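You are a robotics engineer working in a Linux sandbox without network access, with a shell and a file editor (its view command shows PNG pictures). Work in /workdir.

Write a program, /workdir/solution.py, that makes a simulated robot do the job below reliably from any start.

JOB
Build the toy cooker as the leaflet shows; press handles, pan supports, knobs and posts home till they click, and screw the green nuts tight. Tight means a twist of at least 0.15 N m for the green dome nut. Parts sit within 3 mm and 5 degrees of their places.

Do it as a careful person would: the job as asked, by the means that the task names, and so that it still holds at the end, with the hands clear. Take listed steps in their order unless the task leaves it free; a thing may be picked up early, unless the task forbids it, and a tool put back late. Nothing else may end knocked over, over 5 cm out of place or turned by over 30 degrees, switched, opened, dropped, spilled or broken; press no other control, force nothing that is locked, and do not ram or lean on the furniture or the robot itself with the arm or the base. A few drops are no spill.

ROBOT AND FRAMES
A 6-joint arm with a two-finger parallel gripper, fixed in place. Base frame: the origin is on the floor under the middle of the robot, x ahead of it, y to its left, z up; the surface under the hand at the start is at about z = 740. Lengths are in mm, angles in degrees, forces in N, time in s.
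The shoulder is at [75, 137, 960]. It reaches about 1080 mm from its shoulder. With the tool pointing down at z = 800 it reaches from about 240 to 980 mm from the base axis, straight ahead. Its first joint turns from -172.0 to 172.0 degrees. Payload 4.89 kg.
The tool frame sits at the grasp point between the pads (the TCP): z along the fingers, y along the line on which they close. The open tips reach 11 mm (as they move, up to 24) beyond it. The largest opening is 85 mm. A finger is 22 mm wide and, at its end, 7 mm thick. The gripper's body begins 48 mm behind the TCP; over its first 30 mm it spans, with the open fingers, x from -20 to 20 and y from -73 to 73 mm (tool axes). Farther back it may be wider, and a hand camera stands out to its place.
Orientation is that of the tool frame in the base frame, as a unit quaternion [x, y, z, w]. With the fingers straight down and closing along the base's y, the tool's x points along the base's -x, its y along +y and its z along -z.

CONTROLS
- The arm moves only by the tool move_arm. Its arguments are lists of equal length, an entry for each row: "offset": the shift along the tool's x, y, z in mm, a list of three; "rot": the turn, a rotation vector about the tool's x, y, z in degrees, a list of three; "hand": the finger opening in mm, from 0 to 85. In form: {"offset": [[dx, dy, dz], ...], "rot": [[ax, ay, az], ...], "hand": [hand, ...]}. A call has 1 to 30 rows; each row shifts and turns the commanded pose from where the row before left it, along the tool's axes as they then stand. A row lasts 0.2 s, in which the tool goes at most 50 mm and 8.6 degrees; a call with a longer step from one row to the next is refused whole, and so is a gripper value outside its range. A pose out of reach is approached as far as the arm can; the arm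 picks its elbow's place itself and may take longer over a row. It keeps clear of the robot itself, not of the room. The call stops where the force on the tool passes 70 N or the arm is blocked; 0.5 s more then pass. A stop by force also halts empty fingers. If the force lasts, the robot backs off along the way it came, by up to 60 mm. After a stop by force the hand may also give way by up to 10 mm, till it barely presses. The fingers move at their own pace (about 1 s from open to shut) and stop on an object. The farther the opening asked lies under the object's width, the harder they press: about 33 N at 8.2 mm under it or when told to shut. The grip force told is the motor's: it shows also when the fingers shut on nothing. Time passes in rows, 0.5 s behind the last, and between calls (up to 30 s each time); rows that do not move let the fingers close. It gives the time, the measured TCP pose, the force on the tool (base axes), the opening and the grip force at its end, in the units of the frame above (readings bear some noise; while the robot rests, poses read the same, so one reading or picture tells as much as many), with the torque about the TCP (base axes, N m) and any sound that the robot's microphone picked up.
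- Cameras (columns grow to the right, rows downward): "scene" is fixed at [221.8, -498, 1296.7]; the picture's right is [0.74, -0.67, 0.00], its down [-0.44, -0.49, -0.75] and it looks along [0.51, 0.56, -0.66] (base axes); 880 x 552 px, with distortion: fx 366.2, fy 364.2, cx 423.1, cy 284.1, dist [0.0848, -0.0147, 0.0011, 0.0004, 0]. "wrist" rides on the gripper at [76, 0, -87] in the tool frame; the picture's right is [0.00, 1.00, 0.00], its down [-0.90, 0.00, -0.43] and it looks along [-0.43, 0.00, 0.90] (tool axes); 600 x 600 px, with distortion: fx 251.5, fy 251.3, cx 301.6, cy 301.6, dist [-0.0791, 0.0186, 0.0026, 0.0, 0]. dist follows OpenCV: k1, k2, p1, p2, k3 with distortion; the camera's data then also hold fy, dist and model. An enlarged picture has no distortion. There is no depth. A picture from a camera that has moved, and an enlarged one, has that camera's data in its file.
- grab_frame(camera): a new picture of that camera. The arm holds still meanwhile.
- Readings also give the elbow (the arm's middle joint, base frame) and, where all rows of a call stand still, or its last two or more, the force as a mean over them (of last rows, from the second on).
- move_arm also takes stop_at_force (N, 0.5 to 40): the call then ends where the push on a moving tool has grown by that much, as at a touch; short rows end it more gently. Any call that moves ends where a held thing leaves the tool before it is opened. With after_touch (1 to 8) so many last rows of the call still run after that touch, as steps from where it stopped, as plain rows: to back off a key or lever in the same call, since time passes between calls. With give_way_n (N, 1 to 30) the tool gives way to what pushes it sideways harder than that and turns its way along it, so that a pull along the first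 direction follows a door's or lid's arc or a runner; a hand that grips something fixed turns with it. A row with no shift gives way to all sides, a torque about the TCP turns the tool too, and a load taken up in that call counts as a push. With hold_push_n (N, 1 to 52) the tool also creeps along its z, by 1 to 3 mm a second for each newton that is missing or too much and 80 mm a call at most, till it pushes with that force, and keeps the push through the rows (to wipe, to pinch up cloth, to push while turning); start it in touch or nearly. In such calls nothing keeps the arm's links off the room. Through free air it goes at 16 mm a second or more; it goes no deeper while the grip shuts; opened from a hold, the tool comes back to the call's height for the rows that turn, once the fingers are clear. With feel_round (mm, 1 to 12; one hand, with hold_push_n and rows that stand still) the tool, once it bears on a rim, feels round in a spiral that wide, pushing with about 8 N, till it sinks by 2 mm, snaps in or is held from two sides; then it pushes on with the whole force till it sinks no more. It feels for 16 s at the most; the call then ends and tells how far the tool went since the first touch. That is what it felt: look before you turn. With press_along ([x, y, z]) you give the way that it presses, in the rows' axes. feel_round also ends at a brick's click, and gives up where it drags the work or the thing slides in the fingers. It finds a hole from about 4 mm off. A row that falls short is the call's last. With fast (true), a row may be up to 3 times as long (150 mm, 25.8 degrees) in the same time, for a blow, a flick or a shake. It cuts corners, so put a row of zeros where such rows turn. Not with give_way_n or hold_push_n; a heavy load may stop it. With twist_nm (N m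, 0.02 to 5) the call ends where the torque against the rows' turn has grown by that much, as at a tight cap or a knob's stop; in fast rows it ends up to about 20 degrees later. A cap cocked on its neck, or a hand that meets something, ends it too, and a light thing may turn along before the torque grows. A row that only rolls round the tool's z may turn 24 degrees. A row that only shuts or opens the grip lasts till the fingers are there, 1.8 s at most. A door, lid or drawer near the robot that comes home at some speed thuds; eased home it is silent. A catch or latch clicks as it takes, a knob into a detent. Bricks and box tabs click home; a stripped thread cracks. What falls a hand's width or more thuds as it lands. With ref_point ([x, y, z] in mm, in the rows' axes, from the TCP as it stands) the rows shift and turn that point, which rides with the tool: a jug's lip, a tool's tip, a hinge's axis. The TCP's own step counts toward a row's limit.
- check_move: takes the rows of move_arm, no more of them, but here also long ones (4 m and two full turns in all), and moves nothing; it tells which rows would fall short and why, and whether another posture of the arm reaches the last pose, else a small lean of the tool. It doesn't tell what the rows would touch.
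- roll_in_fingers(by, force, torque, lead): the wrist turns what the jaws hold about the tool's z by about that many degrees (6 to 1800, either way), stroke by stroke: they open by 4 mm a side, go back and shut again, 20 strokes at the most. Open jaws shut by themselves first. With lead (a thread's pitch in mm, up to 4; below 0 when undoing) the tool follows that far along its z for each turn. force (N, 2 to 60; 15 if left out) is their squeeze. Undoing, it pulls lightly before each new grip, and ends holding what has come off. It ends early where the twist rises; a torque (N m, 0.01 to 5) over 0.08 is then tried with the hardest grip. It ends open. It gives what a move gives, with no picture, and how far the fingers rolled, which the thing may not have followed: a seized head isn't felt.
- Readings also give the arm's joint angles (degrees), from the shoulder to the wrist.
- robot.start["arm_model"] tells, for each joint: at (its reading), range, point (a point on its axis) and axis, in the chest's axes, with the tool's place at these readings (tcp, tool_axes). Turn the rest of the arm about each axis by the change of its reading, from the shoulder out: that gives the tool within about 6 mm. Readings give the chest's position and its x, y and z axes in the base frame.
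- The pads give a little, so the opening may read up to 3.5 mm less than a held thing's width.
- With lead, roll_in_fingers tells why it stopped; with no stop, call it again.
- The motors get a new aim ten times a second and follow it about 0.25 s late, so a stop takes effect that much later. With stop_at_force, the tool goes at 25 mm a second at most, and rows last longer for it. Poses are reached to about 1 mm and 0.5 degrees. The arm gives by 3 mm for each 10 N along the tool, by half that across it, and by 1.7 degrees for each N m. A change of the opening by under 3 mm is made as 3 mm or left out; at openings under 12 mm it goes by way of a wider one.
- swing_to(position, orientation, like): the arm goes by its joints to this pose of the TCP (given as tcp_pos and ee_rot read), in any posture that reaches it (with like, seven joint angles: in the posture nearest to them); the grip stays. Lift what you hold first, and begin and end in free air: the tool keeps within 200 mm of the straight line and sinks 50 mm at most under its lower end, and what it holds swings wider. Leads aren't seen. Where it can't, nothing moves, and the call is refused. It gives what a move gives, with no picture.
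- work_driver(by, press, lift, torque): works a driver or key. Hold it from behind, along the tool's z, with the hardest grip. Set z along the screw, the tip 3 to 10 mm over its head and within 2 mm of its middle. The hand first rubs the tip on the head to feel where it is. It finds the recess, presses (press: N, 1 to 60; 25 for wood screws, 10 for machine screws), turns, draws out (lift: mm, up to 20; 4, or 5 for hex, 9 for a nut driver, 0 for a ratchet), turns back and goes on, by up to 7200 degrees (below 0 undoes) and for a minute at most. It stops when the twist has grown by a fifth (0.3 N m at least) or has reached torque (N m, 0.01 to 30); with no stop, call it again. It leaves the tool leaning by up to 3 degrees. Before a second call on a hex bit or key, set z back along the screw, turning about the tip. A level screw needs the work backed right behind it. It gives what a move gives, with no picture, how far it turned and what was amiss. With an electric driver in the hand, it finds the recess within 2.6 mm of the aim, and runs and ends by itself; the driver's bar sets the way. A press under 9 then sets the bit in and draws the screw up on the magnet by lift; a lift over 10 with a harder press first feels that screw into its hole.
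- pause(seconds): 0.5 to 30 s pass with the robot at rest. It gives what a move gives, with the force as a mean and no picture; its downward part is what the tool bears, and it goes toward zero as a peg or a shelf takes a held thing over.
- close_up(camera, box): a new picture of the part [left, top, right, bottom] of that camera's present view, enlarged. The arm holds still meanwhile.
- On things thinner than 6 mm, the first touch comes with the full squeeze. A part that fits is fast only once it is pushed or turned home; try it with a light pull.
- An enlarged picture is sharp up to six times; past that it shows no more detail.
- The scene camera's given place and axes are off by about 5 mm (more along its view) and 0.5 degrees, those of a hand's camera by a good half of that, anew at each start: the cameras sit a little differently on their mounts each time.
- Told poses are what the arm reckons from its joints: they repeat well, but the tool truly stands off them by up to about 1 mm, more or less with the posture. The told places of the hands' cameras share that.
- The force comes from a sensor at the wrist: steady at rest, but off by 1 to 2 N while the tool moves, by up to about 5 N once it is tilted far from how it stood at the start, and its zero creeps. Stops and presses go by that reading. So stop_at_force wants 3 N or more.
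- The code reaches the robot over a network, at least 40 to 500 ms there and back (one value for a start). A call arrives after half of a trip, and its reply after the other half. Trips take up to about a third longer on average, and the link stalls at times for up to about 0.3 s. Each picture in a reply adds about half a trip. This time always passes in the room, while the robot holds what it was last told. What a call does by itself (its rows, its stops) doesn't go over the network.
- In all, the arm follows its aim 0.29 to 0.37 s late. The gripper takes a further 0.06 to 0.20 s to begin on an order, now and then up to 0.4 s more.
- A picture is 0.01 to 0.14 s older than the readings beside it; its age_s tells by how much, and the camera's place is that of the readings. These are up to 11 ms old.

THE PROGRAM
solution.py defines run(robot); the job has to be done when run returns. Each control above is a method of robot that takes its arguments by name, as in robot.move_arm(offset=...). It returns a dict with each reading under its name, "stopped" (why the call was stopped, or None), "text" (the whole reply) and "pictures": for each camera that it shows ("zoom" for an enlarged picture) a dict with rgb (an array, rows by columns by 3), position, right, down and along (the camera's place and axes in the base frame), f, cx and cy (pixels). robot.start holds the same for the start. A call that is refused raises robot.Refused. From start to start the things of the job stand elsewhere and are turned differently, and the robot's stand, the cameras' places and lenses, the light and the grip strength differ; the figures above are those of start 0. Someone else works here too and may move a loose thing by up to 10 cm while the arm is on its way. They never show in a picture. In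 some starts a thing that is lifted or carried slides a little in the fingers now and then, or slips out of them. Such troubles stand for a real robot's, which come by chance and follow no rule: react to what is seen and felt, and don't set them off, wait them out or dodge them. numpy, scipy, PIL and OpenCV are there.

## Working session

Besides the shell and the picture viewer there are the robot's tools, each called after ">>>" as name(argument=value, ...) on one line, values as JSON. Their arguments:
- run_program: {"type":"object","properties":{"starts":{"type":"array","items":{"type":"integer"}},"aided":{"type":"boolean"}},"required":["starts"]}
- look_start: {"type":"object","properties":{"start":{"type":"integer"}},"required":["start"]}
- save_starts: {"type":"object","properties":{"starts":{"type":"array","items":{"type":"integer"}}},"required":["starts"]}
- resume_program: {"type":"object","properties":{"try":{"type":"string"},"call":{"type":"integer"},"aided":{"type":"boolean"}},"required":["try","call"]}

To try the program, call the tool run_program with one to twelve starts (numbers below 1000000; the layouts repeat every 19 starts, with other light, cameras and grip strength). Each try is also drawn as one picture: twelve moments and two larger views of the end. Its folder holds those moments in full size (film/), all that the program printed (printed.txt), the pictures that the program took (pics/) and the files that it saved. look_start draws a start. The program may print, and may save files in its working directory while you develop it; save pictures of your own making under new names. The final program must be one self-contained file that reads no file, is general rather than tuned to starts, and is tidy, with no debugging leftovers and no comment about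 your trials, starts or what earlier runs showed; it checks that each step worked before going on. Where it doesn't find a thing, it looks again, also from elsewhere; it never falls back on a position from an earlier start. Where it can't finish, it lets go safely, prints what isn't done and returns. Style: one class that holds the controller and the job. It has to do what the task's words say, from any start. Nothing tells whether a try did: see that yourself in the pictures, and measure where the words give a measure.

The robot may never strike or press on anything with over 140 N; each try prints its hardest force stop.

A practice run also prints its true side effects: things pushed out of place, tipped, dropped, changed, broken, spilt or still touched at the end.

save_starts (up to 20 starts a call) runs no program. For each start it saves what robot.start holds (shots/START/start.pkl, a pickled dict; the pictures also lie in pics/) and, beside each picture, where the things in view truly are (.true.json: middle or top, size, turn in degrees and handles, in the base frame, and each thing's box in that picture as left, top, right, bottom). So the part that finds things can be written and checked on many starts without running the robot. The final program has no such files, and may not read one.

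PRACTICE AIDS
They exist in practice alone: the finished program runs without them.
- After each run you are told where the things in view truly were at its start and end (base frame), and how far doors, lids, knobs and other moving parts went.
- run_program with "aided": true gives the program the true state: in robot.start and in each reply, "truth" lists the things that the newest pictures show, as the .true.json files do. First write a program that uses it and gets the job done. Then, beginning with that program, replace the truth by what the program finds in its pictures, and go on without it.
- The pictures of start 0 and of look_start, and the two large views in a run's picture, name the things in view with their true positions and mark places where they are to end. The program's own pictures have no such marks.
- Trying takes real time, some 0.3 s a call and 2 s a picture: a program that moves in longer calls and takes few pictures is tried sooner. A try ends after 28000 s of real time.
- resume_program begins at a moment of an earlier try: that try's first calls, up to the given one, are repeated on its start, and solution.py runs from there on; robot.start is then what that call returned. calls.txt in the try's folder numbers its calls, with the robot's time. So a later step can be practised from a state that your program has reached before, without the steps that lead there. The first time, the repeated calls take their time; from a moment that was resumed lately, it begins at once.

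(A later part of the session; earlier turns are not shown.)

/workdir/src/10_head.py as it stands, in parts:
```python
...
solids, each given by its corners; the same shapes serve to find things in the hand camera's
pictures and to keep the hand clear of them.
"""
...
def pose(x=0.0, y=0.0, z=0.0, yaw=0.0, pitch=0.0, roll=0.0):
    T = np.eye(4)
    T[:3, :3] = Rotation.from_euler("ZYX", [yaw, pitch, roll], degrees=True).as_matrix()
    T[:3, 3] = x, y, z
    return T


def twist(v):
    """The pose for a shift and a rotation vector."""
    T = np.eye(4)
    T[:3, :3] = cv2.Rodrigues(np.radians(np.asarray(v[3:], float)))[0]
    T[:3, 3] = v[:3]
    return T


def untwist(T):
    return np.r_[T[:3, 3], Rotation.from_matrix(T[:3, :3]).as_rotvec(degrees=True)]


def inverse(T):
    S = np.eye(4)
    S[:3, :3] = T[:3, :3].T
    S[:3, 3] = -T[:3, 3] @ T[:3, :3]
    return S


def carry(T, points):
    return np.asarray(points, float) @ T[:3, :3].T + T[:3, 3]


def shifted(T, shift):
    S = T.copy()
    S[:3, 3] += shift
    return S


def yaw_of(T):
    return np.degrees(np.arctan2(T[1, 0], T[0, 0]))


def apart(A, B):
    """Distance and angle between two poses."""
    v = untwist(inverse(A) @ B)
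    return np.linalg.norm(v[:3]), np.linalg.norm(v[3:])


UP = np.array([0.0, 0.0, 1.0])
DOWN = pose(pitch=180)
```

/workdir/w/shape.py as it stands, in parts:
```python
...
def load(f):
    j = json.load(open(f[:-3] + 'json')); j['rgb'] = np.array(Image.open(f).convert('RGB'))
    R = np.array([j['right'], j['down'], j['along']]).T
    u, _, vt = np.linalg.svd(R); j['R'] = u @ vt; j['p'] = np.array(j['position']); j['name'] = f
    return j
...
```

View /workdir/w/a.png

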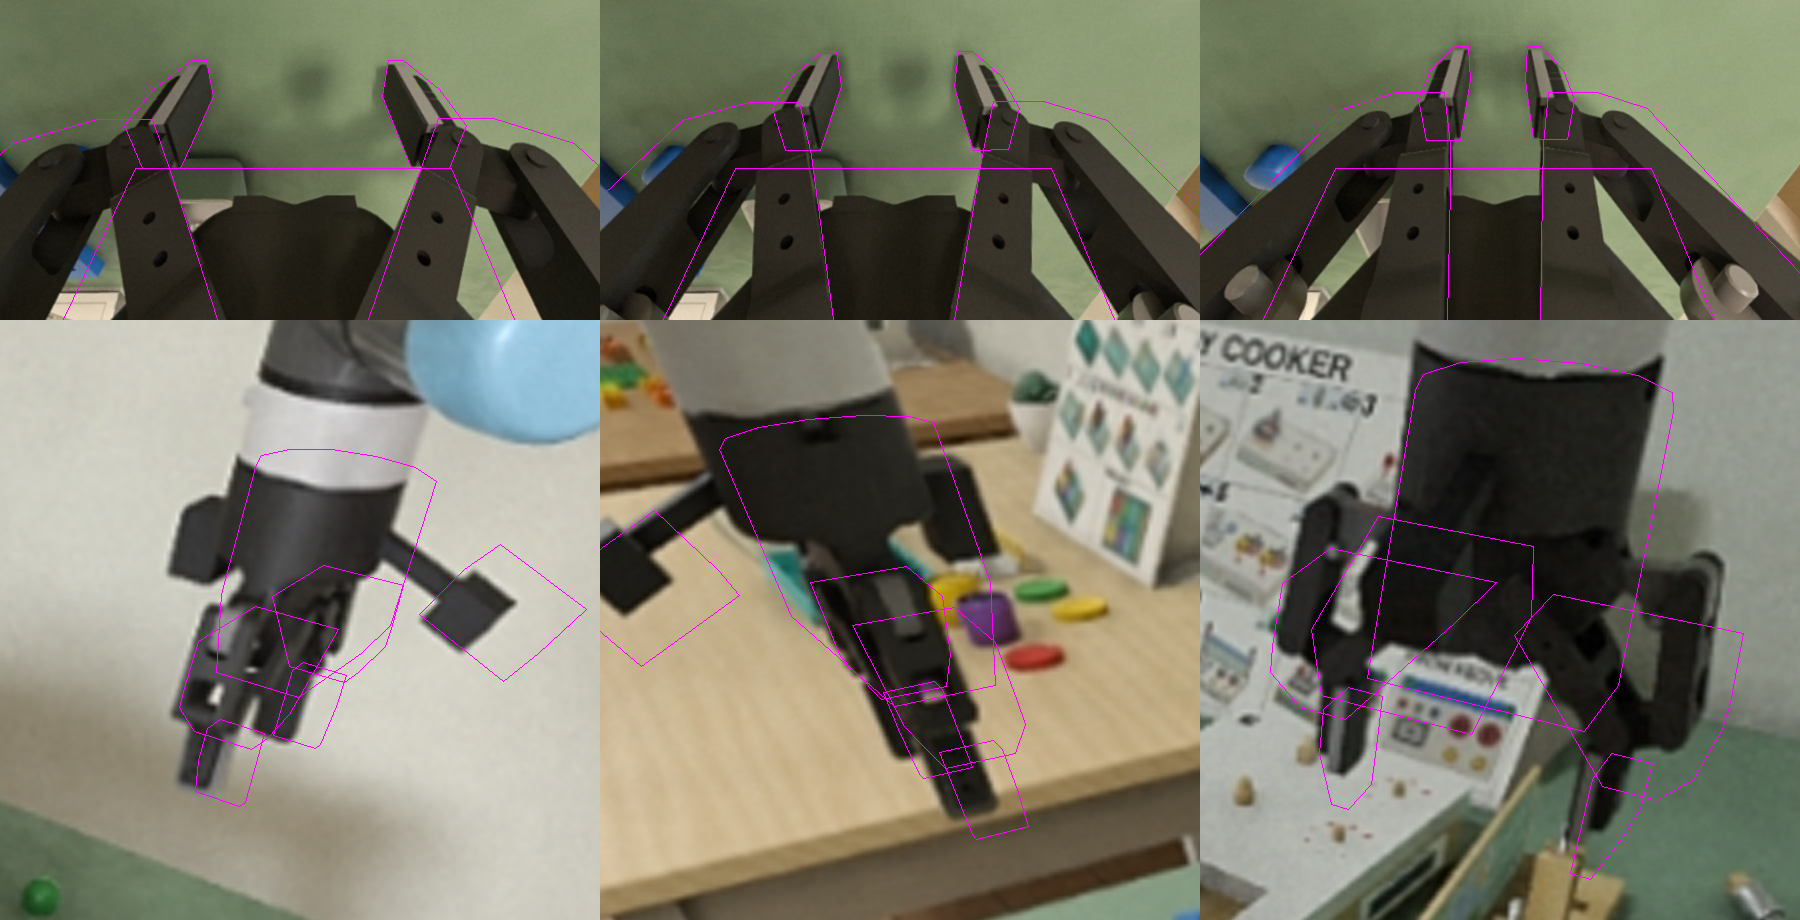

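```bash
cd /workdir; cat > src/20_shapes.py <<'EOF'


# ---------------------------------------------------------------------------------------- shapes

def box(x0, x1, y0, y1, z0, z1):
    return np.array(list(itertools.product((x0, x1), (y0, y1), (z0, z1))), float)


def slab(length, width, z0, z1, x=0.0, y=0.0):
    return box(x - length / 2, x + length / 2, y - width / 2, y + width / 2, z0, z1)


def lathe(profile, x=0.0, y=0.0, sides=36):
    a = np.arange(sides) * 2 * np.pi / sides
    return np.concatenate([np.c_[x + r * np.cos(a), y + r * np.sin(a), np.full(sides, z)]
                           for r, z in profile])


def rounded(length, width, radius, z):
    ring = lathe([(radius, z)], sides=32) @ pose(yaw=5.6)[:3, :3]
    return ring + np.sign(ring) * [length / 2 - radius, width / 2 - radius, 0]


def tube(path, radius):
    ball = lathe([(radius * np.cos(a), radius * np.sin(a)) for a in np.linspace(-1.4, 1.4, 9)],
                 sides=16)
    return [np.r_[ball + a, ball + b] for a, b in zip(path, path[1:])]


def solids(paint, *corner_sets, mark=False):
    """A mark is a flat patch on a surface, such as a dot or the mouth of a hole."""
    return [SimpleNamespace(corners=c, paint=paint, mark=mark) for c in corner_sets]


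def spout_shape():
    quarter = np.linspace(0, np.pi / 2, 4)
    path = np.array([(0, 0, 31)]
                    + [(0, -14 * (1 - np.cos(a)), 41 + 14 * np.sin(a)) for a in quarter]
                    + [(0, -26 - 8 * np.sin(a), 47 + 8 * np.cos(a)) for a in quarter])
    return (solids("wood", slab(12, 12, -14, 0))
            + solids("steel", lathe([(10.4, 0), (10.4, 5), (9.3, 7)]), lathe([(9.3, 0), (9.3, 31)]),
                     lathe([(5, 38), (5, 47)], y=-34), *tube(path, 5)))


def body_shape():
    dots = [lathe([(0.87 + 0.28 * i, 0)], x + 19.8 * np.cos(a), -62 + 19.8 * np.sin(a), sides=12)
            for x in (33, 108) for i, a in enumerate(np.radians(222 - 44 * np.arange(7)))]
    holes = [slab(82.8, 55.9, 0, 0, -85, -35), slab(12.6, 12.6, 0, 0, -85, 25),
             slab(16.6, 12.6, 0, 0, -132, 78), slab(16.6, 12.6, 0, 0, 132, 78)]
    return (solids("white", slab(300, 190, 0, 0), mark=True) + solids("hole", *holes, mark=True)
            + solids("red", *dots, mark=True))


def finger_tip(opening):
    """How far the finger tips reach beyond the TCP."""
    return 11.0 + 0.935 * (np.sqrt(57.15 ** 2 - (opening / 2 - 4.9) ** 2) - 43.04)


def hand_shape(opening):
    """Fingers, links and palm, which the hand camera sees, then the housings behind them."""
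    tip, half = finger_tip(opening), opening / 2
    pad = np.r_[box(-11, 11, half, half + 7, tip, tip),
                box(-11, 11, half, half + 13, tip - 20, tip - 38)]
    links = np.r_[box(-14, 14, half + 4, half + 22, tip - 38, tip - 38),
                  box(-20, 20, half + 2, half + 32, tip - 54, tip - 62),
                  box(-20, 20, 10, 45 + 0.65 * half, -75, -75)]
    return solids("dark", pad, pad * [1, -1, 1], links, links * [1, -1, 1],
                  box(-20, 20, -40, 40, -48, -78), lathe([(40, -78), (40, -200)], sides=12),
                  box(-62, 62, -20, 20, -85, -135),
                  carry(pose(76, 0, -87, pitch=-25.5), box(-18, 18, -20, 20, -32, 0)))


def kind(shape, paint, turn, width=0.0, floor=2.0, yaws=(0, 180), rests=(np.eye(4),), count=1):
    """turn: the smallest turn that leaves it looking the same (0 if round); width, floor and
    yaws: the opening, the finger tips' height and the hand's headings for a grip; rests: the
    ways it lies on the table."""
    return SimpleNamespace(shape=shape, paint=paint, turn=turn, width=width, floor=floor, yaws=yaws,
                           rests=rests, count=count)


ANY_YAW = tuple(range(0, 360, 15))
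HANDLE = lathe([(12, 0), (12, 15), (11.2, 17.2), (9, 18)])
DOME = [(13, 0)] + [(13 * np.cos(a), 12 + 13.5 * np.sin(a)) for a in np.linspace(0, 1.5, 7)]
SPOUT_RESTS = [pose(z=10.6, pitch=-3.3, roll=-6 * s) @ pose(roll=90 * (s - 1)) @ pose(pitch=-90)
               for s in (1, -1)]
KINDS = {
    "body": kind(body_shape(), "white", 360, rests=(pose(z=60),)),
    "leaflet": kind(solids("white", carry(pose(pitch=-64), box(0, 297, -210, 210, 0, 0)), mark=True),
                    "white", 360),
    "block": kind(solids("wood", slab(270, 90, 0, 20))
                  + solids("hole", slab(13.8, 13.8, 20, 20, 90, -25), mark=True), "wood", 360),
    "rail": kind(solids("blue", slab(300, 34, 0, 10))
                 + solids("hole", *[lathe([(3.6, 10)], x) for x in (-132, 132)], mark=True),
                 "blue", 180, 34),
    "ring": kind(solids("red", lathe([(28, 0), (28, 9.2), (27.2, 10)]))
                 + solids("hole", lathe([(7.6, 10)]), mark=True), "red", 0, 56, yaws=ANY_YAW, count=2),
    "sink": kind(solids("steel", np.r_[rounded(84, 57.8, 8, 32), rounded(84, 57.8, 8, 30),
                                       rounded(73, 52, 8, 0)])
                 + solids("hole", lathe([(7, 4.5)]), mark=True), "steel", 180, 58, floor=21),
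    "support": kind(solids("dark", lathe([(10.7, 0), (10.7, 11.5)]), slab(57.6, 5.6, 1, 12.8),
                           slab(5.6, 57.6, 1, 12.8)), "dark", 90, 30, floor=3,
                    yaws=(45, 135, 225, 315), count=2),
    "spout": kind(spout_shape(), "steel", 360, 18.6, floor=1.8, rests=SPOUT_RESTS),
    "knob": kind(solids("yellow", lathe([(14.8, 0), (14.8, 15.5), (12.5, 18)])), "yellow", 0, 29.5,
                 floor=3, yaws=ANY_YAW, count=2),
    "red handle": kind(solids("red", HANDLE), "red", 0, 24, floor=3, yaws=ANY_YAW),
    "blue handle": kind(solids("blue", HANDLE), "blue", 0, 24, floor=3, yaws=ANY_YAW),
    "nut": kind(solids("green", lathe(DOME)), "green", 0, 26, floor=3, yaws=ANY_YAW, count=2),
    "post": kind(solids("wood", slab(22, 6.6, 0, 90, y=-6.6), slab(22, 6.6, 0, 90, y=6.6),
                        slab(12, 8, 0, 90), slab(16, 12, -15, 0))
                 + solids("stud", lathe([(3, 90), (3, 108), (2, 109)])), "wood", 180, 20, floor=56,
                 count=2),
    "panel": kind(solids("wood", slab(250, 5, 0, 88)), "wood", 180, 5, floor=60),
}
RACKED = (("post", pose(-90, -25, 20, yaw=90)), ("post", pose(0, -25, 20, yaw=90)),
          ("panel", pose(0, 25, 4)))

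# What a thing fills beyond the shape by which it is seen.
BULK = {
    "body": solids("white", slab(300, 190, -60, 0))
    + solids("wood", *[lathe([(4, 0), (4, 10)], x, y, 8)
                       for x, y in ((-128, 25), (-42, 25), (33, -62), (108, -62))],
             *[lathe([(7, 0), (7, 19)], x, 12, 8) for x in (33, 108)]),
    "leaflet": solids("white", np.r_[KINDS["leaflet"].shape[0].corners, box(150, 150, -210, 210, 0, 0)]),
}

# Colours are taken against the table's, as log red/green, log blue/green and log brightness.
# For each paint: which pixels bear it, and the change of colour on entering it at an edge.
PAINTS = {
    "table": (lambda r, b, v: (abs(r) < 0.09) & (b < 0.09) & (b > -0.16), None),
    "white": (lambda r, b, v: (r + b > 0.17) & (abs(r - b) < 0.2) & (v > -0.15), (0.8, 0.8, 1.2)),
    "steel": (lambda r, b, v: (r + b > 0.14) & (abs(r - b) < 0.25) & (v > -0.6), (3.0, 3.0, 0.0)),
    "stud": (None, (-1.0, 2.0, 0.0)),
    "dark": (lambda r, b, v: (r + b > 0.12) & (abs(r - b) < 0.3) & (v < -0.3), (0.7, 0.7, -1.2)),
    "hole": (None, (0.0, 0.0, -2.5)),
    "wood": (lambda r, b, v: (r > 0.16) & (r < 0.55) & (b < -0.05) & (b > -0.6), (2.0, -1.5, 0.0)),
    "red": (lambda r, b, v: r > 0.6, (1.2, 0.0, 0.0)),
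    "blue": (lambda r, b, v: (b > 0.3) & (r < -0.15), (-0.9, 1.1, 0.0)),
    "yellow": (lambda r, b, v: (b < -0.6) & (r > 0.08), (0.4, -0.9, 0.0)),
    "green": (lambda r, b, v: (r < -0.2) & (b < -0.17), (-1.3, -1.3, 0.0)),
}
EOF
cat > src/30_arm.py <<'EOF'


class Setback(Exception):
    """A step did not work as meant; it may work when tried again."""


class CookerBuilder:
    """The controller and the job."""

    def __init__(self, robot):
        self.robot = robot
        self.now = robot.start
        self.aim = self.tool()
        self.opening = 85.0
        self.held = None
        self.things = []
        self.table = None
        self.table_z = 740.0
        self.table_colour = None
        self.lens = robot.start["pictures"]["wrist"]
        self.mounts = [inverse(self.aim) @ self.told_camera(self.lens)]
        self.mount = self.mounts[0]
        self.mount_error = np.eye(4)
        self.clouds = {}
        self.read_arm_model(robot.start["arm_model"])

    # ------------------------------------------------------------------------------- kinematics

    def read_arm_model(self, model):
        point, axis = np.array(model["point"]), np.array(model["axis"])
        side = axis[1]
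        flat = point - np.outer(point @ side, side)
        self.shoulder = np.array(self.now["chest position"]) + point[0]
        self.side_offset = (point[5] - point[0]) @ side
        self.upper_arm, self.forearm = (np.linalg.norm(flat[b] - flat[a]) for a, b in ((1, 3), (3, 4)))
        self.wrist_length = abs((point[6] - point[4]) @ axis[5])
        self.hand_length = (np.array(model["tcp"]) - point[5]) @ axis[6]
        self.joint_range = np.array(model["range"])[[0, 1, 3, 4, 5, 6]] + [4, -4]
        self.joint_range[2, 0] = 18
        self.joint_range[4] = 25, 155

    def joints_for(self, T):
        """The six joint angles for a tool pose, or None if it is out of reach."""
        x, z = T[:3, 0], T[:3, 2]
        w = T[:3, 3] - self.hand_length * z - self.shoulder
        if np.hypot(w[0], w[1]) < self.side_offset + 60:
            return None
        base = np.arctan2(w[1], w[0]) - np.arcsin(self.side_offset / np.hypot(w[0], w[1]))
        out = np.array([np.cos(base), np.sin(base), 0])
        side = np.array([-out[1], out[0], 0])
        lean = np.arctan2(z @ out, -z[2])
        back = -np.cos(lean) * out - np.sin(lean) * UP
        c = w + self.wrist_length * back
        r, h, a, b = c @ out, c[2], self.upper_arm, self.forearm
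        bend = (r * r + h * h - a * a - b * b) / (2 * a * b)
        if abs(bend) > 1:
            return None
        elbow = np.arccos(bend)
        lift = np.arctan2(r, h) - np.arctan2(b * np.sin(elbow), a + b * bend)
        q = np.degrees([base, lift, elbow, lift + elbow + lean, np.arccos(np.clip(z @ side, -1, 1)),
                        np.arctan2(-T[:3, 1] @ back, x @ back)])
        return q if np.all((q >= self.joint_range[:, 0]) & (q <= self.joint_range[:, 1])) else None

    def frames_at(self, q):
        """The poses of the elbow, the first wrist joint and the tool."""
        elbow = pose(*self.shoulder, yaw=q[0], pitch=q[1]) @ pose(z=self.upper_arm, pitch=q[2])
        wrist = elbow @ pose(z=self.forearm, pitch=-q[3])
        tool = (wrist @ pose(self.wrist_length, self.side_offset, roll=90 - q[4]) @ DOWN
                @ pose(z=self.hand_length, yaw=q[5]))
        return elbow, wrist, tool

    # -------------------------------------------------------------------------------- clearance

    FACES = np.r_[lathe([(1, 0)], sides=12), [UP, -UP], lathe([(0.9, 0.436)], sides=4)]

    @staticmethod
    def cloud(shape, spacing=9.0):
        """Points spread over the solids of a shape."""
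        points = []
        for solid in shape:
            c = solid.corners
            c = c[np.random.default_rng(0).permutation(len(c))[:24]]
            a, b = np.triu_indices(len(c), 1)
            t = np.linspace(0, 1, int(np.ptp(c, axis=0).max() / spacing) + 2)[:, None, None]
            p = (c[a] * t + c[b] * (1 - t)).reshape(-1, 3)
            points += [c, p[np.unique(np.floor(p / spacing), axis=0, return_index=True)[1]]]
        return np.concatenate(points)

    def hand_cloud(self, opening):
        key = round(opening)
        if key not in self.clouds:
            hand = hand_shape(key)
            self.clouds[key] = np.r_[self.cloud(hand[:2], 5), self.cloud(hand[2:], 14)]
        return self.clouds[key]

    def part_cloud(self, name):
        if name not in self.clouds:
            self.clouds[name] = self.cloud(KINDS[name].shape)
        return self.clouds[name]

    def distance(self, points, ignore=()):
        """Each point's distance from the nearest thing or wall, up to 70."""
        nearest = np.full(len(points), 70.0)
        if self.table is not None:
            local = carry(inverse(self.table.pose), points)
            nearest = np.minimum(nearest, self.table.half[0] - local[:, 0])
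            nearest = np.minimum(nearest, self.table.half[1] + 70 - abs(local[:, 1]))
        for thing in self.things:
            if any(thing is other for other in ignore):
                continue
            shape = BULK.get(thing.name) or [s for s in KINDS[thing.name].shape if not s.mark]
            corners = carry(thing.pose, np.concatenate([s.corners for s in shape]))
            near = np.all((points > corners.min(0) - 70) & (points < corners.max(0) + 70), axis=1)
            if near.any():
                heights = carry(inverse(thing.pose), points[near]) @ self.FACES.T
                for solid in shape:
                    gap = (heights - (solid.corners @ self.FACES.T).max(0)).max(1)
                    nearest[near] = np.minimum(nearest[near], gap)
        return nearest

    def clearance(self, T, opening, ignore=(), load=False):
        """The room round the arm and hand (and its load) at a pose; -inf if out of reach."""
        q = self.joints_for(T)
        if q is None:
            return -np.inf
        hand = carry(T, self.hand_cloud(opening))
        housings = hand[(hand - T[:3, 3]) @ T[:3, 2] < -30]
        if load and self.held:
            hand = np.r_[hand, carry(T @ self.held.pose, self.part_cloud(self.held.name))]
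        elbow, wrist, _ = self.frames_at(q)
        joints = np.r_[carry(T, [[0, 0, -self.hand_length], [0, 0, -self.hand_length - 30]]),
                       carry(wrist, [[0, 0, 0], [0, self.side_offset, 0], [50, self.side_offset, 0]]),
                       carry(elbow, np.outer([0.6, 0.8], [0, 0, self.forearm]))]
        gaps = np.minimum(self.distance(joints), joints[:, 2] - self.table_z)
        return min(self.distance(hand, ignore).min(), housings[:, 2].min() - self.table_z,
                   gaps.min() - 52 if gaps.min() < 70 else 70)

    # ----------------------------------------------------------------------------------- motion

    def tool(self):
        """The tool's pose as last read."""
        T = pose(*self.now["tcp_pos"])
        T[:3, :3] = Rotation.from_quat(self.now["ee_rot"]).as_matrix()
        return T

    def call(self, control, **arguments):
        self.now = getattr(self.robot, control)(**arguments)
        return self.now

    def send(self, path, still=2, **options):
        """Goes through the poses of a path, a row each; tells why it was stopped, if it was."""
        path = list(path) or [self.aim]
        path += path[-1:] * still
        for first in range(0, len(path), 30):
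            batch = path[first:first + 30]
            rows = np.array([untwist(inverse(a) @ b) for a, b in zip([self.aim] + batch, batch)])
            rows = np.round(rows, 5) + 0.0
            self.call("move_arm", offset=rows[:, :3].tolist(), rot=rows[:, 3:].tolist(),
                      hand=[float(self.opening)] * len(rows), **options)
            self.aim = batch[-1]
            if self.now["stopped"] or "hold_push_n" in options or "give_way_n" in options:
                self.aim = self.tool()
            if self.now["stopped"]:
                return self.now["stopped"]
        return None

    @staticmethod
    def line(A, B, step=40.0):
        v = untwist(inverse(A) @ B)
        n = int(max(np.linalg.norm(v[:3]) / step, np.linalg.norm(v[3:]) / 7.5)) + 1
        return [A @ twist(v * (i + 1) / n) for i in range(n)]

    def move(self, T, step=40.0, **options):
        return self.send(self.line(self.aim, T, step), **options)

    def arc(self, A, B, step):
        """The path on which the joints turn evenly."""
        qa, qb = self.joints_for(A), self.joints_for(B)
        if qa is None or qb is None:
            return None
        for n in itertools.count(len(self.line(A, B, step))):
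            path = [self.frames_at(qa + (qb - qa) * (i + 1) / n)[2] for i in range(n)]
            gaps = np.array([apart(a, b) for a, b in zip([A] + path, path)])
            if gaps[:, 0].max() <= step + 4 and gaps[:, 1].max() <= 8:
                return path

    def raised(self, T, z):
        """A pose at least that high over T, drawn toward the shoulder if the reach demands it."""
        inward = (self.shoulder - T[:3, 3]) * [1, 1, 0]
        for pull in range(0, 240, 15):
            S = shifted(T, max(z - T[2, 3], 0) * UP + pull * inward / np.linalg.norm(inward))
            if self.joints_for(S) is not None:
                break
        return S

    def travel(self, T):
        """Goes to a pose in free air, over whatever is in the way."""
        step = 30.0 if self.held else 42.0
        ends = min(self.clearance(P, self.opening, load=True) for P in (self.aim, T))
        best, best_room = None, -np.inf
        for z in min(self.aim[2, 3], T[2, 3]) + np.array([0, 40, 80, 120, 160, 210, 260, 320]):
            A, B = self.raised(self.aim, z), self.raised(T, z)
            across = self.arc(A, B, step)
            if across is None:
                continue
            legs = self.line(self.aim, A, step), self.line(B, T, step)
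            room = min(self.clearance(P, self.opening, load=True) for P in across)
            if room > 0:
                tight = min(self.clearance(P, self.opening, load=True) for P in legs[0] + legs[1])
                room = room if tight >= min(ends - 4, 12) else tight
            if room > best_room:
                best, best_room = legs[0] + across + legs[1], room
            if room >= 25 or (room >= min(ends - 2, 25) and apart(self.aim, T)[0] < 40):
                break
        if best_room < 4:
            raise Setback("no free way for the arm")
        if self.send(best, still=3):
            raise Setback("the arm was stopped on its way")

    def trim(self, T, within=0.3):
        """Corrects the aim till the tool reads as standing at T."""
        for _ in range(6):
            error = untwist(inverse(self.tool()) @ T)
            sideways = (T[:3, 3] - self.tool()[:3, 3]) * [1, 1, 0.4]
            if np.linalg.norm(sideways) < within and np.linalg.norm(error[3:]) < 0.35:
                break
            self.move(self.aim @ twist(error * (1.0 if np.linalg.norm(error[:3]) > 1.5 else 0.6)))

    def set_fingers(self, opening):
        self.opening = float(np.clip(opening, 0, 85))
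        self.send([], still=3)
        for _ in range(4):
            before = self.now["grip_width"]
            if abs(before - self.opening) < 1.5:
                break
            self.send([], still=1)
            if abs(self.now["grip_width"] - before) < 0.3:
                break
EOF
cat > src/40_vision.py <<'EOF'

    # --------------------------------------------------------------------------------- pictures

    @staticmethod
    def told_camera(picture):
        T = pose(*picture["position"])
        axes = np.array([picture["right"], picture["down"], picture["along"]]).T
        T[:3, :3] = Rotation.from_matrix(axes).as_matrix()
        return T

    def view_of(self, picture):
        """A hand camera picture without distortion, with its colours against the table's."""
        rgb = np.asarray(picture["rgb"], np.float32)
        K = np.array([[picture["f"], 0, picture["cx"]],
                      [0, picture.get("fy", picture["f"]), picture["cy"]], [0, 0, 1]])
        if np.any(picture.get("dist", 0)):
            rgb = cv2.undistort(rgb, K, np.asarray(picture["dist"], float))
        rgb = cv2.GaussianBlur(rgb, (0, 0), 0.7)
        log = np.log(rgb + 12)
        tint = np.dstack([log[..., 0] - log[..., 1], log[..., 2] - log[..., 1], log.mean(2)])
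        view = SimpleNamespace(rgb=rgb, tint=tint, K=K, told=self.told_camera(picture),
                               opening=self.now["grip_width"])
        self.mounts.append(inverse(self.tool()) @ view.told)
        first = self.mounts[0]
        self.mount = first @ twist(np.mean([untwist(inverse(first) @ M) for M in self.mounts], 0))
        if self.table_colour is not None:
            view.tint = tint - self.table_colour
        return view

    def wide_view(self):
        return self.view_of(self.robot.grab_frame(camera="wrist")["pictures"]["wrist"])

    def close_view(self, points, margin):
        """An enlarged picture that holds these points and so many mm round them."""
        lens = self.lens
        local = carry(inverse(self.tool() @ self.mount @ self.mount_error), points)
        local[:, 2] = np.maximum(local[:, 2], 20)
        ray = np.clip(local[:, :2] / local[:, 2:], -1.4, 1.4)
        r2 = (ray ** 2).sum(1, keepdims=True)
        uv = ray * (1 + lens["dist"][0] * r2 + lens["dist"][1] * r2 ** 2) * lens["f"]
        uv += lens["cx"], lens["cy"]
        pad, size = margin * lens["f"] / local[:, 2:], lens["rgb"].shape[0]
        low, high = np.clip((uv - pad).min(0), 0, size), np.clip((uv + pad).max(0), 0, size)
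        side = int(np.clip((high - low).max(), size / 6, size))
        if side > 0.85 * size:
            return self.wide_view()
        left, top = np.clip((low + high - side) / 2, 0, size - side).astype(int).tolist()
        reply = self.robot.close_up(camera="wrist", box=[left, top, left + side, top + side])
        return self.view_of(reply["pictures"]["zoom"])

    def camera(self, view):
        return view.told @ self.mount_error

    def tool_in(self, view):
        return view.told @ inverse(self.mount)

    def project(self, view, points):
        local = carry(inverse(self.camera(view)), points)
        return (local @ view.K.T)[..., :2] / np.maximum(local[..., 2:], 5)

    def cover(self, view, bodies):
        """The pixels that the hand and these (pose, shape) pairs may fill."""
        mask = np.zeros(view.rgb.shape[:2], np.uint8)
        for T, shape in [(self.tool_in(view), hand_shape(view.opening)[:6])] + list(bodies):
            for solid in shape:
                corners = carry(T, solid.corners)
                ahead = carry(inverse(self.camera(view)), corners)[:, 2] > 5
                if ahead.sum() > 2:
                    hull = cv2.convexHull(np.round(self.project(view, corners[ahead])).astype(np.int32))
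                    cv2.fillConvexPoly(mask, hull, 1)
        grow = 2 * int(view.K[0, 0] / 250 + 1) + 1
        return cv2.dilate(mask, np.ones((grow, grow), np.uint8)) > 0

    @staticmethod
    def bodies(things):
        return [(t.pose, BULK.get(t.name) or KINDS[t.name].shape) for t in things]

    # -------------------------------------------------------------- finding things, to a few mm

    def plan_view(self, views, paint, z, corner, size, step, hidden=()):
        """A map of the level z from above: the share of the pictures that show a paint there."""
        x, y = np.meshgrid(*[corner[i] + step * np.arange(int(size[i] / step)) for i in (0, 1)])
        grid = np.dstack([x, y, np.full(x.shape, z)])
        total, weights = np.zeros(x.shape), np.full(x.shape, 1e-6)
        for view in views:
            uv = self.project(view, grid).astype(np.float32)
            layers = np.dstack([PAINTS[paint][0](*np.moveaxis(view.tint, 2, 0)),
                                ~self.cover(view, hidden)]).astype(np.float32)
            seen = cv2.remap(layers, uv, None, cv2.INTER_LINEAR)
            ray = grid - self.camera(view)[:3, 3]
            weight = seen[..., 1] * (ray[..., 2] ** 2 / (ray ** 2).sum(2)) ** 5
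            total += weight * seen[..., 0]
            weights += weight
        return (total / weights).astype(np.float32)

    @staticmethod
    def template(name, T, step):
        """What a thing looks like on the map: plus where it is, minus round it."""
        shape = KINDS[name].shape
        if name == "leaflet":
            shape = solids("white", box(0, 40, -210, 210, 0, 0))
        band = 20 if name in ("body", "leaflet", "block") else 9
        flat = [carry(T, s.corners)[:, :2] / step for s in shape]
        half = (np.abs(np.concatenate(flat)).max(0) + band / step + 1).astype(int)
        layers = np.zeros((3, 2 * half[1] + 1, 2 * half[0] + 1), np.uint8)
        for solid, corners in zip(shape, flat):
            layer = 0 if solid.paint == KINDS[name].paint else 1 if solid.paint == "hole" else 2
            hull = cv2.convexHull(np.round((corners + half) * 8).astype(np.int32))
            cv2.fillConvexPoly(layers[layer], hull, 1, shift=3)
        own, holes, other = layers > 0
        outside = ndimage.distance_transform_edt(~(own | other)) * step
        minus = holes | ((outside > band / 3) & (outside <= band))
        plus = own & ~holes
        if name == "leaflet":
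            ahead = np.moveaxis(np.indices(own.shape)[::-1], 0, 2) - half
            minus &= ahead @ T[:2, 0] * step < 20
        return (plus / plus.sum() - minus / minus.sum()).astype(np.float32)

    def spot(self, views, name, corner, size, step, hidden=(), most=4):
        """The likeliest places of a kind of thing in a region, as things with a score."""
        what = KINDS[name]
        heights = carry(what.rests[0], np.concatenate([s.corners for s in what.shape]))[:, 2]
        z = {"body": 60, "leaflet": 0, "sink": 26}.get(name, 0.65 * heights.max())
        chart = self.plan_view(views, what.paint, self.table_z + z, corner, size, step, hidden)
        if self.table is not None:
            rows, columns = np.indices(chart.shape)
            spots = np.dstack([corner[0] + columns * step, corner[1] + rows * step, 0 * rows])
            chart *= np.all(abs(carry(inverse(self.table.pose), spots)[..., :2])
                            < self.table.half + (40 if name == "body" else 0), axis=2)
        span = np.ptp(np.concatenate([s.corners for s in what.shape]), axis=0).max()
        yaws = np.arange(0, what.turn, 3 if span > 200 else 7.5) if what.turn else [0]
        if name == "leaflet":
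            yaws = yaw_of(self.table.pose) + np.arange(-30, 31, 2)
        options = list(itertools.product(what.rests, yaws))
        best, choice = np.full(chart.shape, -1, np.float32), np.zeros(chart.shape, int)
        for i, (rest, yaw) in enumerate(options):
            score = cv2.filter2D(chart, -1, self.template(name, pose(yaw=yaw) @ rest, step),
                                 borderType=cv2.BORDER_CONSTANT)
            choice[score > best] = i
            best = np.maximum(best, score)
        best = cv2.GaussianBlur(best, (0, 0), 1.0)
        found = []
        while len(found) < most and best.max() > 0.15:
            row, column = np.unravel_index(best.argmax(), best.shape)
            rest, yaw = options[choice[row, column]]
            place = pose(corner[0] + column * step, corner[1] + row * step, self.table_z, yaw)
            found.append(SimpleNamespace(name=name, pose=place @ rest, rest=rest, built=False,
                                         score=float(best[row, column])))
            cv2.circle(best, (int(column), int(row)), int(max(0.4 * span, 18) / step), -1, -1)
        return found

    # ------------------------------------------------- fitting outlines, to a fraction of a mm

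    def outline(self, view, shape, T, cover):
        """Points on the visible outline of a shape: where they are on it, their pixels, the
        outward normals there and the change of colour to expect."""
        pixels = [self.project(view, carry(T, s.corners)).astype(np.float32) for s in shape]
        hulls = [cv2.convexHull(p, returnPoints=False)[:, 0] for p in pixels]
        sides = []
        for p, hull in zip(pixels, hulls):
            edge = p[np.roll(hull, -1)] - p[hull]
            length = np.linalg.norm(edge, axis=1) + 1e-6
            sides.append((p[hull], length, edge[:, ::-1] * [1, -1] / length[:, None]))
        found = []
        for k, (solid, hull, (_, length, normals)) in enumerate(zip(shape, hulls, sides)):
            run = np.r_[0, np.cumsum(length)]
            at = np.linspace(0, run[-1], int(np.clip(run[-1] / 4, 8, 500)), endpoint=False) + 0.3
            i = np.clip(np.searchsorted(run, at) - 1, 0, len(hull) - 1)
            t = ((at - run[i]) / length[i])[:, None]
            a, b = solid.corners[hull[i]], solid.corners[np.roll(hull, -1)[i]]
            depth = [carry(inverse(self.camera(view)) @ T, c)[:, 2:] for c in (a, b)]
            t = t * depth[0] / (t * depth[0] + (1 - t) * depth[1])
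            points = a + (b - a) * t
            uv = self.project(view, carry(T, points))
            keep = np.all((uv > 5) & (uv < np.array(cover.shape[::-1]) - 6), axis=1)
            keep[keep] = ~cover[uv[keep, 1].astype(int), uv[keep, 0].astype(int)]
            for m, (start, _, out) in enumerate(sides):
                if m != k and not solid.mark and not shape[m].mark:
                    keep &= (uv @ out.T - (start * out).sum(1)).max(1) > 1
            change = np.tile(PAINTS[solid.paint][1], (len(uv), 1))
            found.append(np.c_[points, uv, normals[i], change][keep])
        return np.split(np.concatenate(found), [3, 5, 7], axis=1)

    @staticmethod
    def edges(view, uv, normals, change, reach):
        """How far along each normal the nearest fitting edge lies, and whether there is one."""
        s = np.arange(-reach - 3, reach + 3.01, 0.5)
        xy = (uv[:, None] + normals[:, None] * s[None, :, None]).astype(np.float32)
        rgb, tint = (cv2.remap(image, xy, None, cv2.INTER_LINEAR, borderMode=cv2.BORDER_REPLICATE)
                     for image in (view.rgb, view.tint))
        slope = np.linalg.norm(ndimage.gaussian_filter1d(rgb, 1.5, axis=1, order=1), axis=2)
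        drop = -ndimage.gaussian_filter1d((tint * change[:, None]).sum(2), 3, axis=1, order=1) * 9
        strength = slope * np.clip(drop, 0, 0.6)
        peaks = (strength >= np.roll(strength, 1, 1)) & (strength >= np.roll(strength, -1, 1))
        k = np.argmax(strength * peaks * np.exp(-(s / reach) ** 2) * (abs(s) <= reach), axis=1)
        k, row = np.clip(k, 1, len(s) - 2), np.arange(len(uv))
        a, b, c = strength[row, k - 1], strength[row, k], strength[row, k + 1]
        offset = s[k] + 0.25 * (a - c) / np.minimum(a - 2 * b + c, -1e-6)
        return offset, (abs(s[k]) <= reach) & (drop[row, k] > 0.15) & (slope[row, k] > 0.7)

    def fit(self, views, shape, T, spread, reaches=(3, 1.5, 0.8), axes=None, hidden=()):
        """Moves a shape till its outline lies on the pictures' edges. spread tells how far it
        may be off along and about the axes (0: not at all), reaches how far to look for edges.
        Gives the pose and the share of the outline that was found."""
        frame = shifted(np.eye(4), T[:3, 3])
        if axes is not None:
            frame = axes
        spread = np.asarray(spread, float)
        free = np.flatnonzero(spread)
        local, v, share = inverse(frame) @ T, np.zeros(6), 0.0
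        covers = [self.cover(view, hidden) for view in views]
        for reach in np.repeat(reaches, 2):
            T = frame @ twist(v) @ local
            rows, total = [], 0
            for view, cover in zip(views, covers):
                points, uv, normals, change = self.outline(view, shape, T, cover)
                if len(points) == 0:
                    continue
                total += len(points)
                scale = view.K[0, 0] / np.median(carry(inverse(self.camera(view)) @ T, points)[:, 2])
                pixels = max(reach * scale, 2.0)
                offset, good = self.edges(view, uv, normals, change, pixels)
                slopes = [((self.project(view, carry(frame @ twist(v + 0.01 * np.eye(6)[i]) @ local,
                                                     points)) - uv) * normals).sum(1) / 0.01
                          for i in free]
                rows.append(np.c_[offset, np.full(len(uv), pixels), np.full(len(uv), scale),
                                  np.reshape(slopes, (len(free), len(uv))).T][good])
            if sum(map(len, rows)) < 12:
                return T, 0.0
            data = np.concatenate(rows)
            offset, pixels, scale, J = data[:, 0], data[:, 1], data[:, 2], data[:, 3:]
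            change = np.zeros(len(free))
            for _ in range(6):
                weight = 0.05 / (1 + ((offset - J @ change) / np.maximum(pixels / 4, 0.7)) ** 2) ** 2
                change = np.linalg.solve((J.T * weight) @ J + np.diag(spread[free] ** -2.0),
                                         (J.T * weight) @ offset - v[free] / spread[free] ** 2)
            v[free] += change
            share = np.sum(abs(offset - J @ change) < np.maximum(0.55 * scale, 1.0)) / total
        return frame @ twist(v) @ local, share
EOF
cat > w/t_spot.py <<'EOF'
import sys,glob,json,pickle,time
from PIL import Image
for f in ('10_head','20_shapes'): exec(open(f'src/{f}.py').read())
exec(''.join(open(f).read() for f in sorted(glob.glob('src/[3-8]0_*.py'))))
np.set_printoptions(precision=2, suppress=True, linewidth=170)
def loadpic(f):
    j=json.load(open(f[:-3]+'json')); j['rgb']=np.array(Image.open(f).convert('RGB')); return j
def make(s):
    st=pickle.load(open(f'shots/{s%19}/start.pkl','rb'))
    return CookerBuilder(SimpleNamespace(start=st))
def asview(b,f,w=85.2):
    j=loadpic(f); T=b.told_camera(j)@inverse(b.mount)
    b.now=dict(tcp_pos=T[:3,3],ee_rot=Rotation.from_matrix(T[:3,:3]).as_quat(),grip_width=w)
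    return b.view_of(j)
if __name__=='__main__':
    b=make(0); q=b.joints_for(b.aim); print(q,b.now['joint angles'],apart(b.frames_at(q)[2],b.aim),b.frames_at(q)[0][:3,3],b.now['elbow'])
    T=pose(780.3,-75.7,929.6); T[:3,:3]=Rotation.from_quat([-0.002, 0.768, 0.0, 0.641]).as_matrix()
    q=b.joints_for(T); print(q,apart(b.frames_at(q)[2],T),[-25.0, 48.1, 0.0, 112.0, 238.7, 65.3, -4.9])
    print(b.side_offset,b.upper_arm,b.forearm,b.wrist_length,b.hand_length,len(b.hand_cloud(50)))
    for r in SPOUT_RESTS: print(carry(r,[[0,0,0],[0,0,31],[0,-34,38],[0,-34,55],[0,0,-14]]))
EOF
python3 w/t_spot.py
```

```text
[ -6.32  -0.13 102.12 102.11  90.1   -6.32] [-6.4, -0.1, 0.0, 102.1, 102.1, 90.1, -6.4] (np.float64(2.278173318171838e-13), np.float64(4.77934695997388e-15)) [  58.93    0.21 1384.8 ] [60.1, 7.1, 1385.1]
[-24.93  48.15 111.97 238.77  65.35  -4.93] (np.float64(3.3659032630814097e-13), np.float64(2.3383694994526824e-14)) [-25.0, 48.1, 0.0, 112.0, 238.7, 65.3, -4.9]
133.99476 425.00056697685284 391.9612847606239 100.06665000000002 242.01316 1153
[[  0.     0.    10.6 ]
 [-30.95   0.     8.82]
 [-38.14 -33.81  11.96]
 [-55.11 -33.81  10.98]
 [ 13.98  -0.    11.41]]
[[  0.     0.    10.6 ]
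 [-30.95   0.     8.82]
 [-38.14  33.81  11.96]
 [-55.11  33.81  10.98]
 [ 13.98  -0.    11.41]]
```

```bash
cd /workdir; ls; ls src w runs
```

```text
pics
runs
shots
solution.py
src
start0
w
runs:
002_start1
003_start0
004_start0
005_start0
007_start0
008_start0
009_start0
009_start1
009_start2
009_start3
009_start4
009_start5
009_start6
009_start7
009_start8
009_start9

src:
10_head.py
20_shapes.py
30_arm.py
40_vision.py
dev_survey.py

w:
a.png
b.png
body1.py
body2.pkl
body2.py
body3.py
c.png
cal1.pkl
cal1.py
col.py
hand.py
leaf0.png
leaf1.png
mont.py
parts2.py
sc0.png
sc1.png
shape.py
t_spot.py
```

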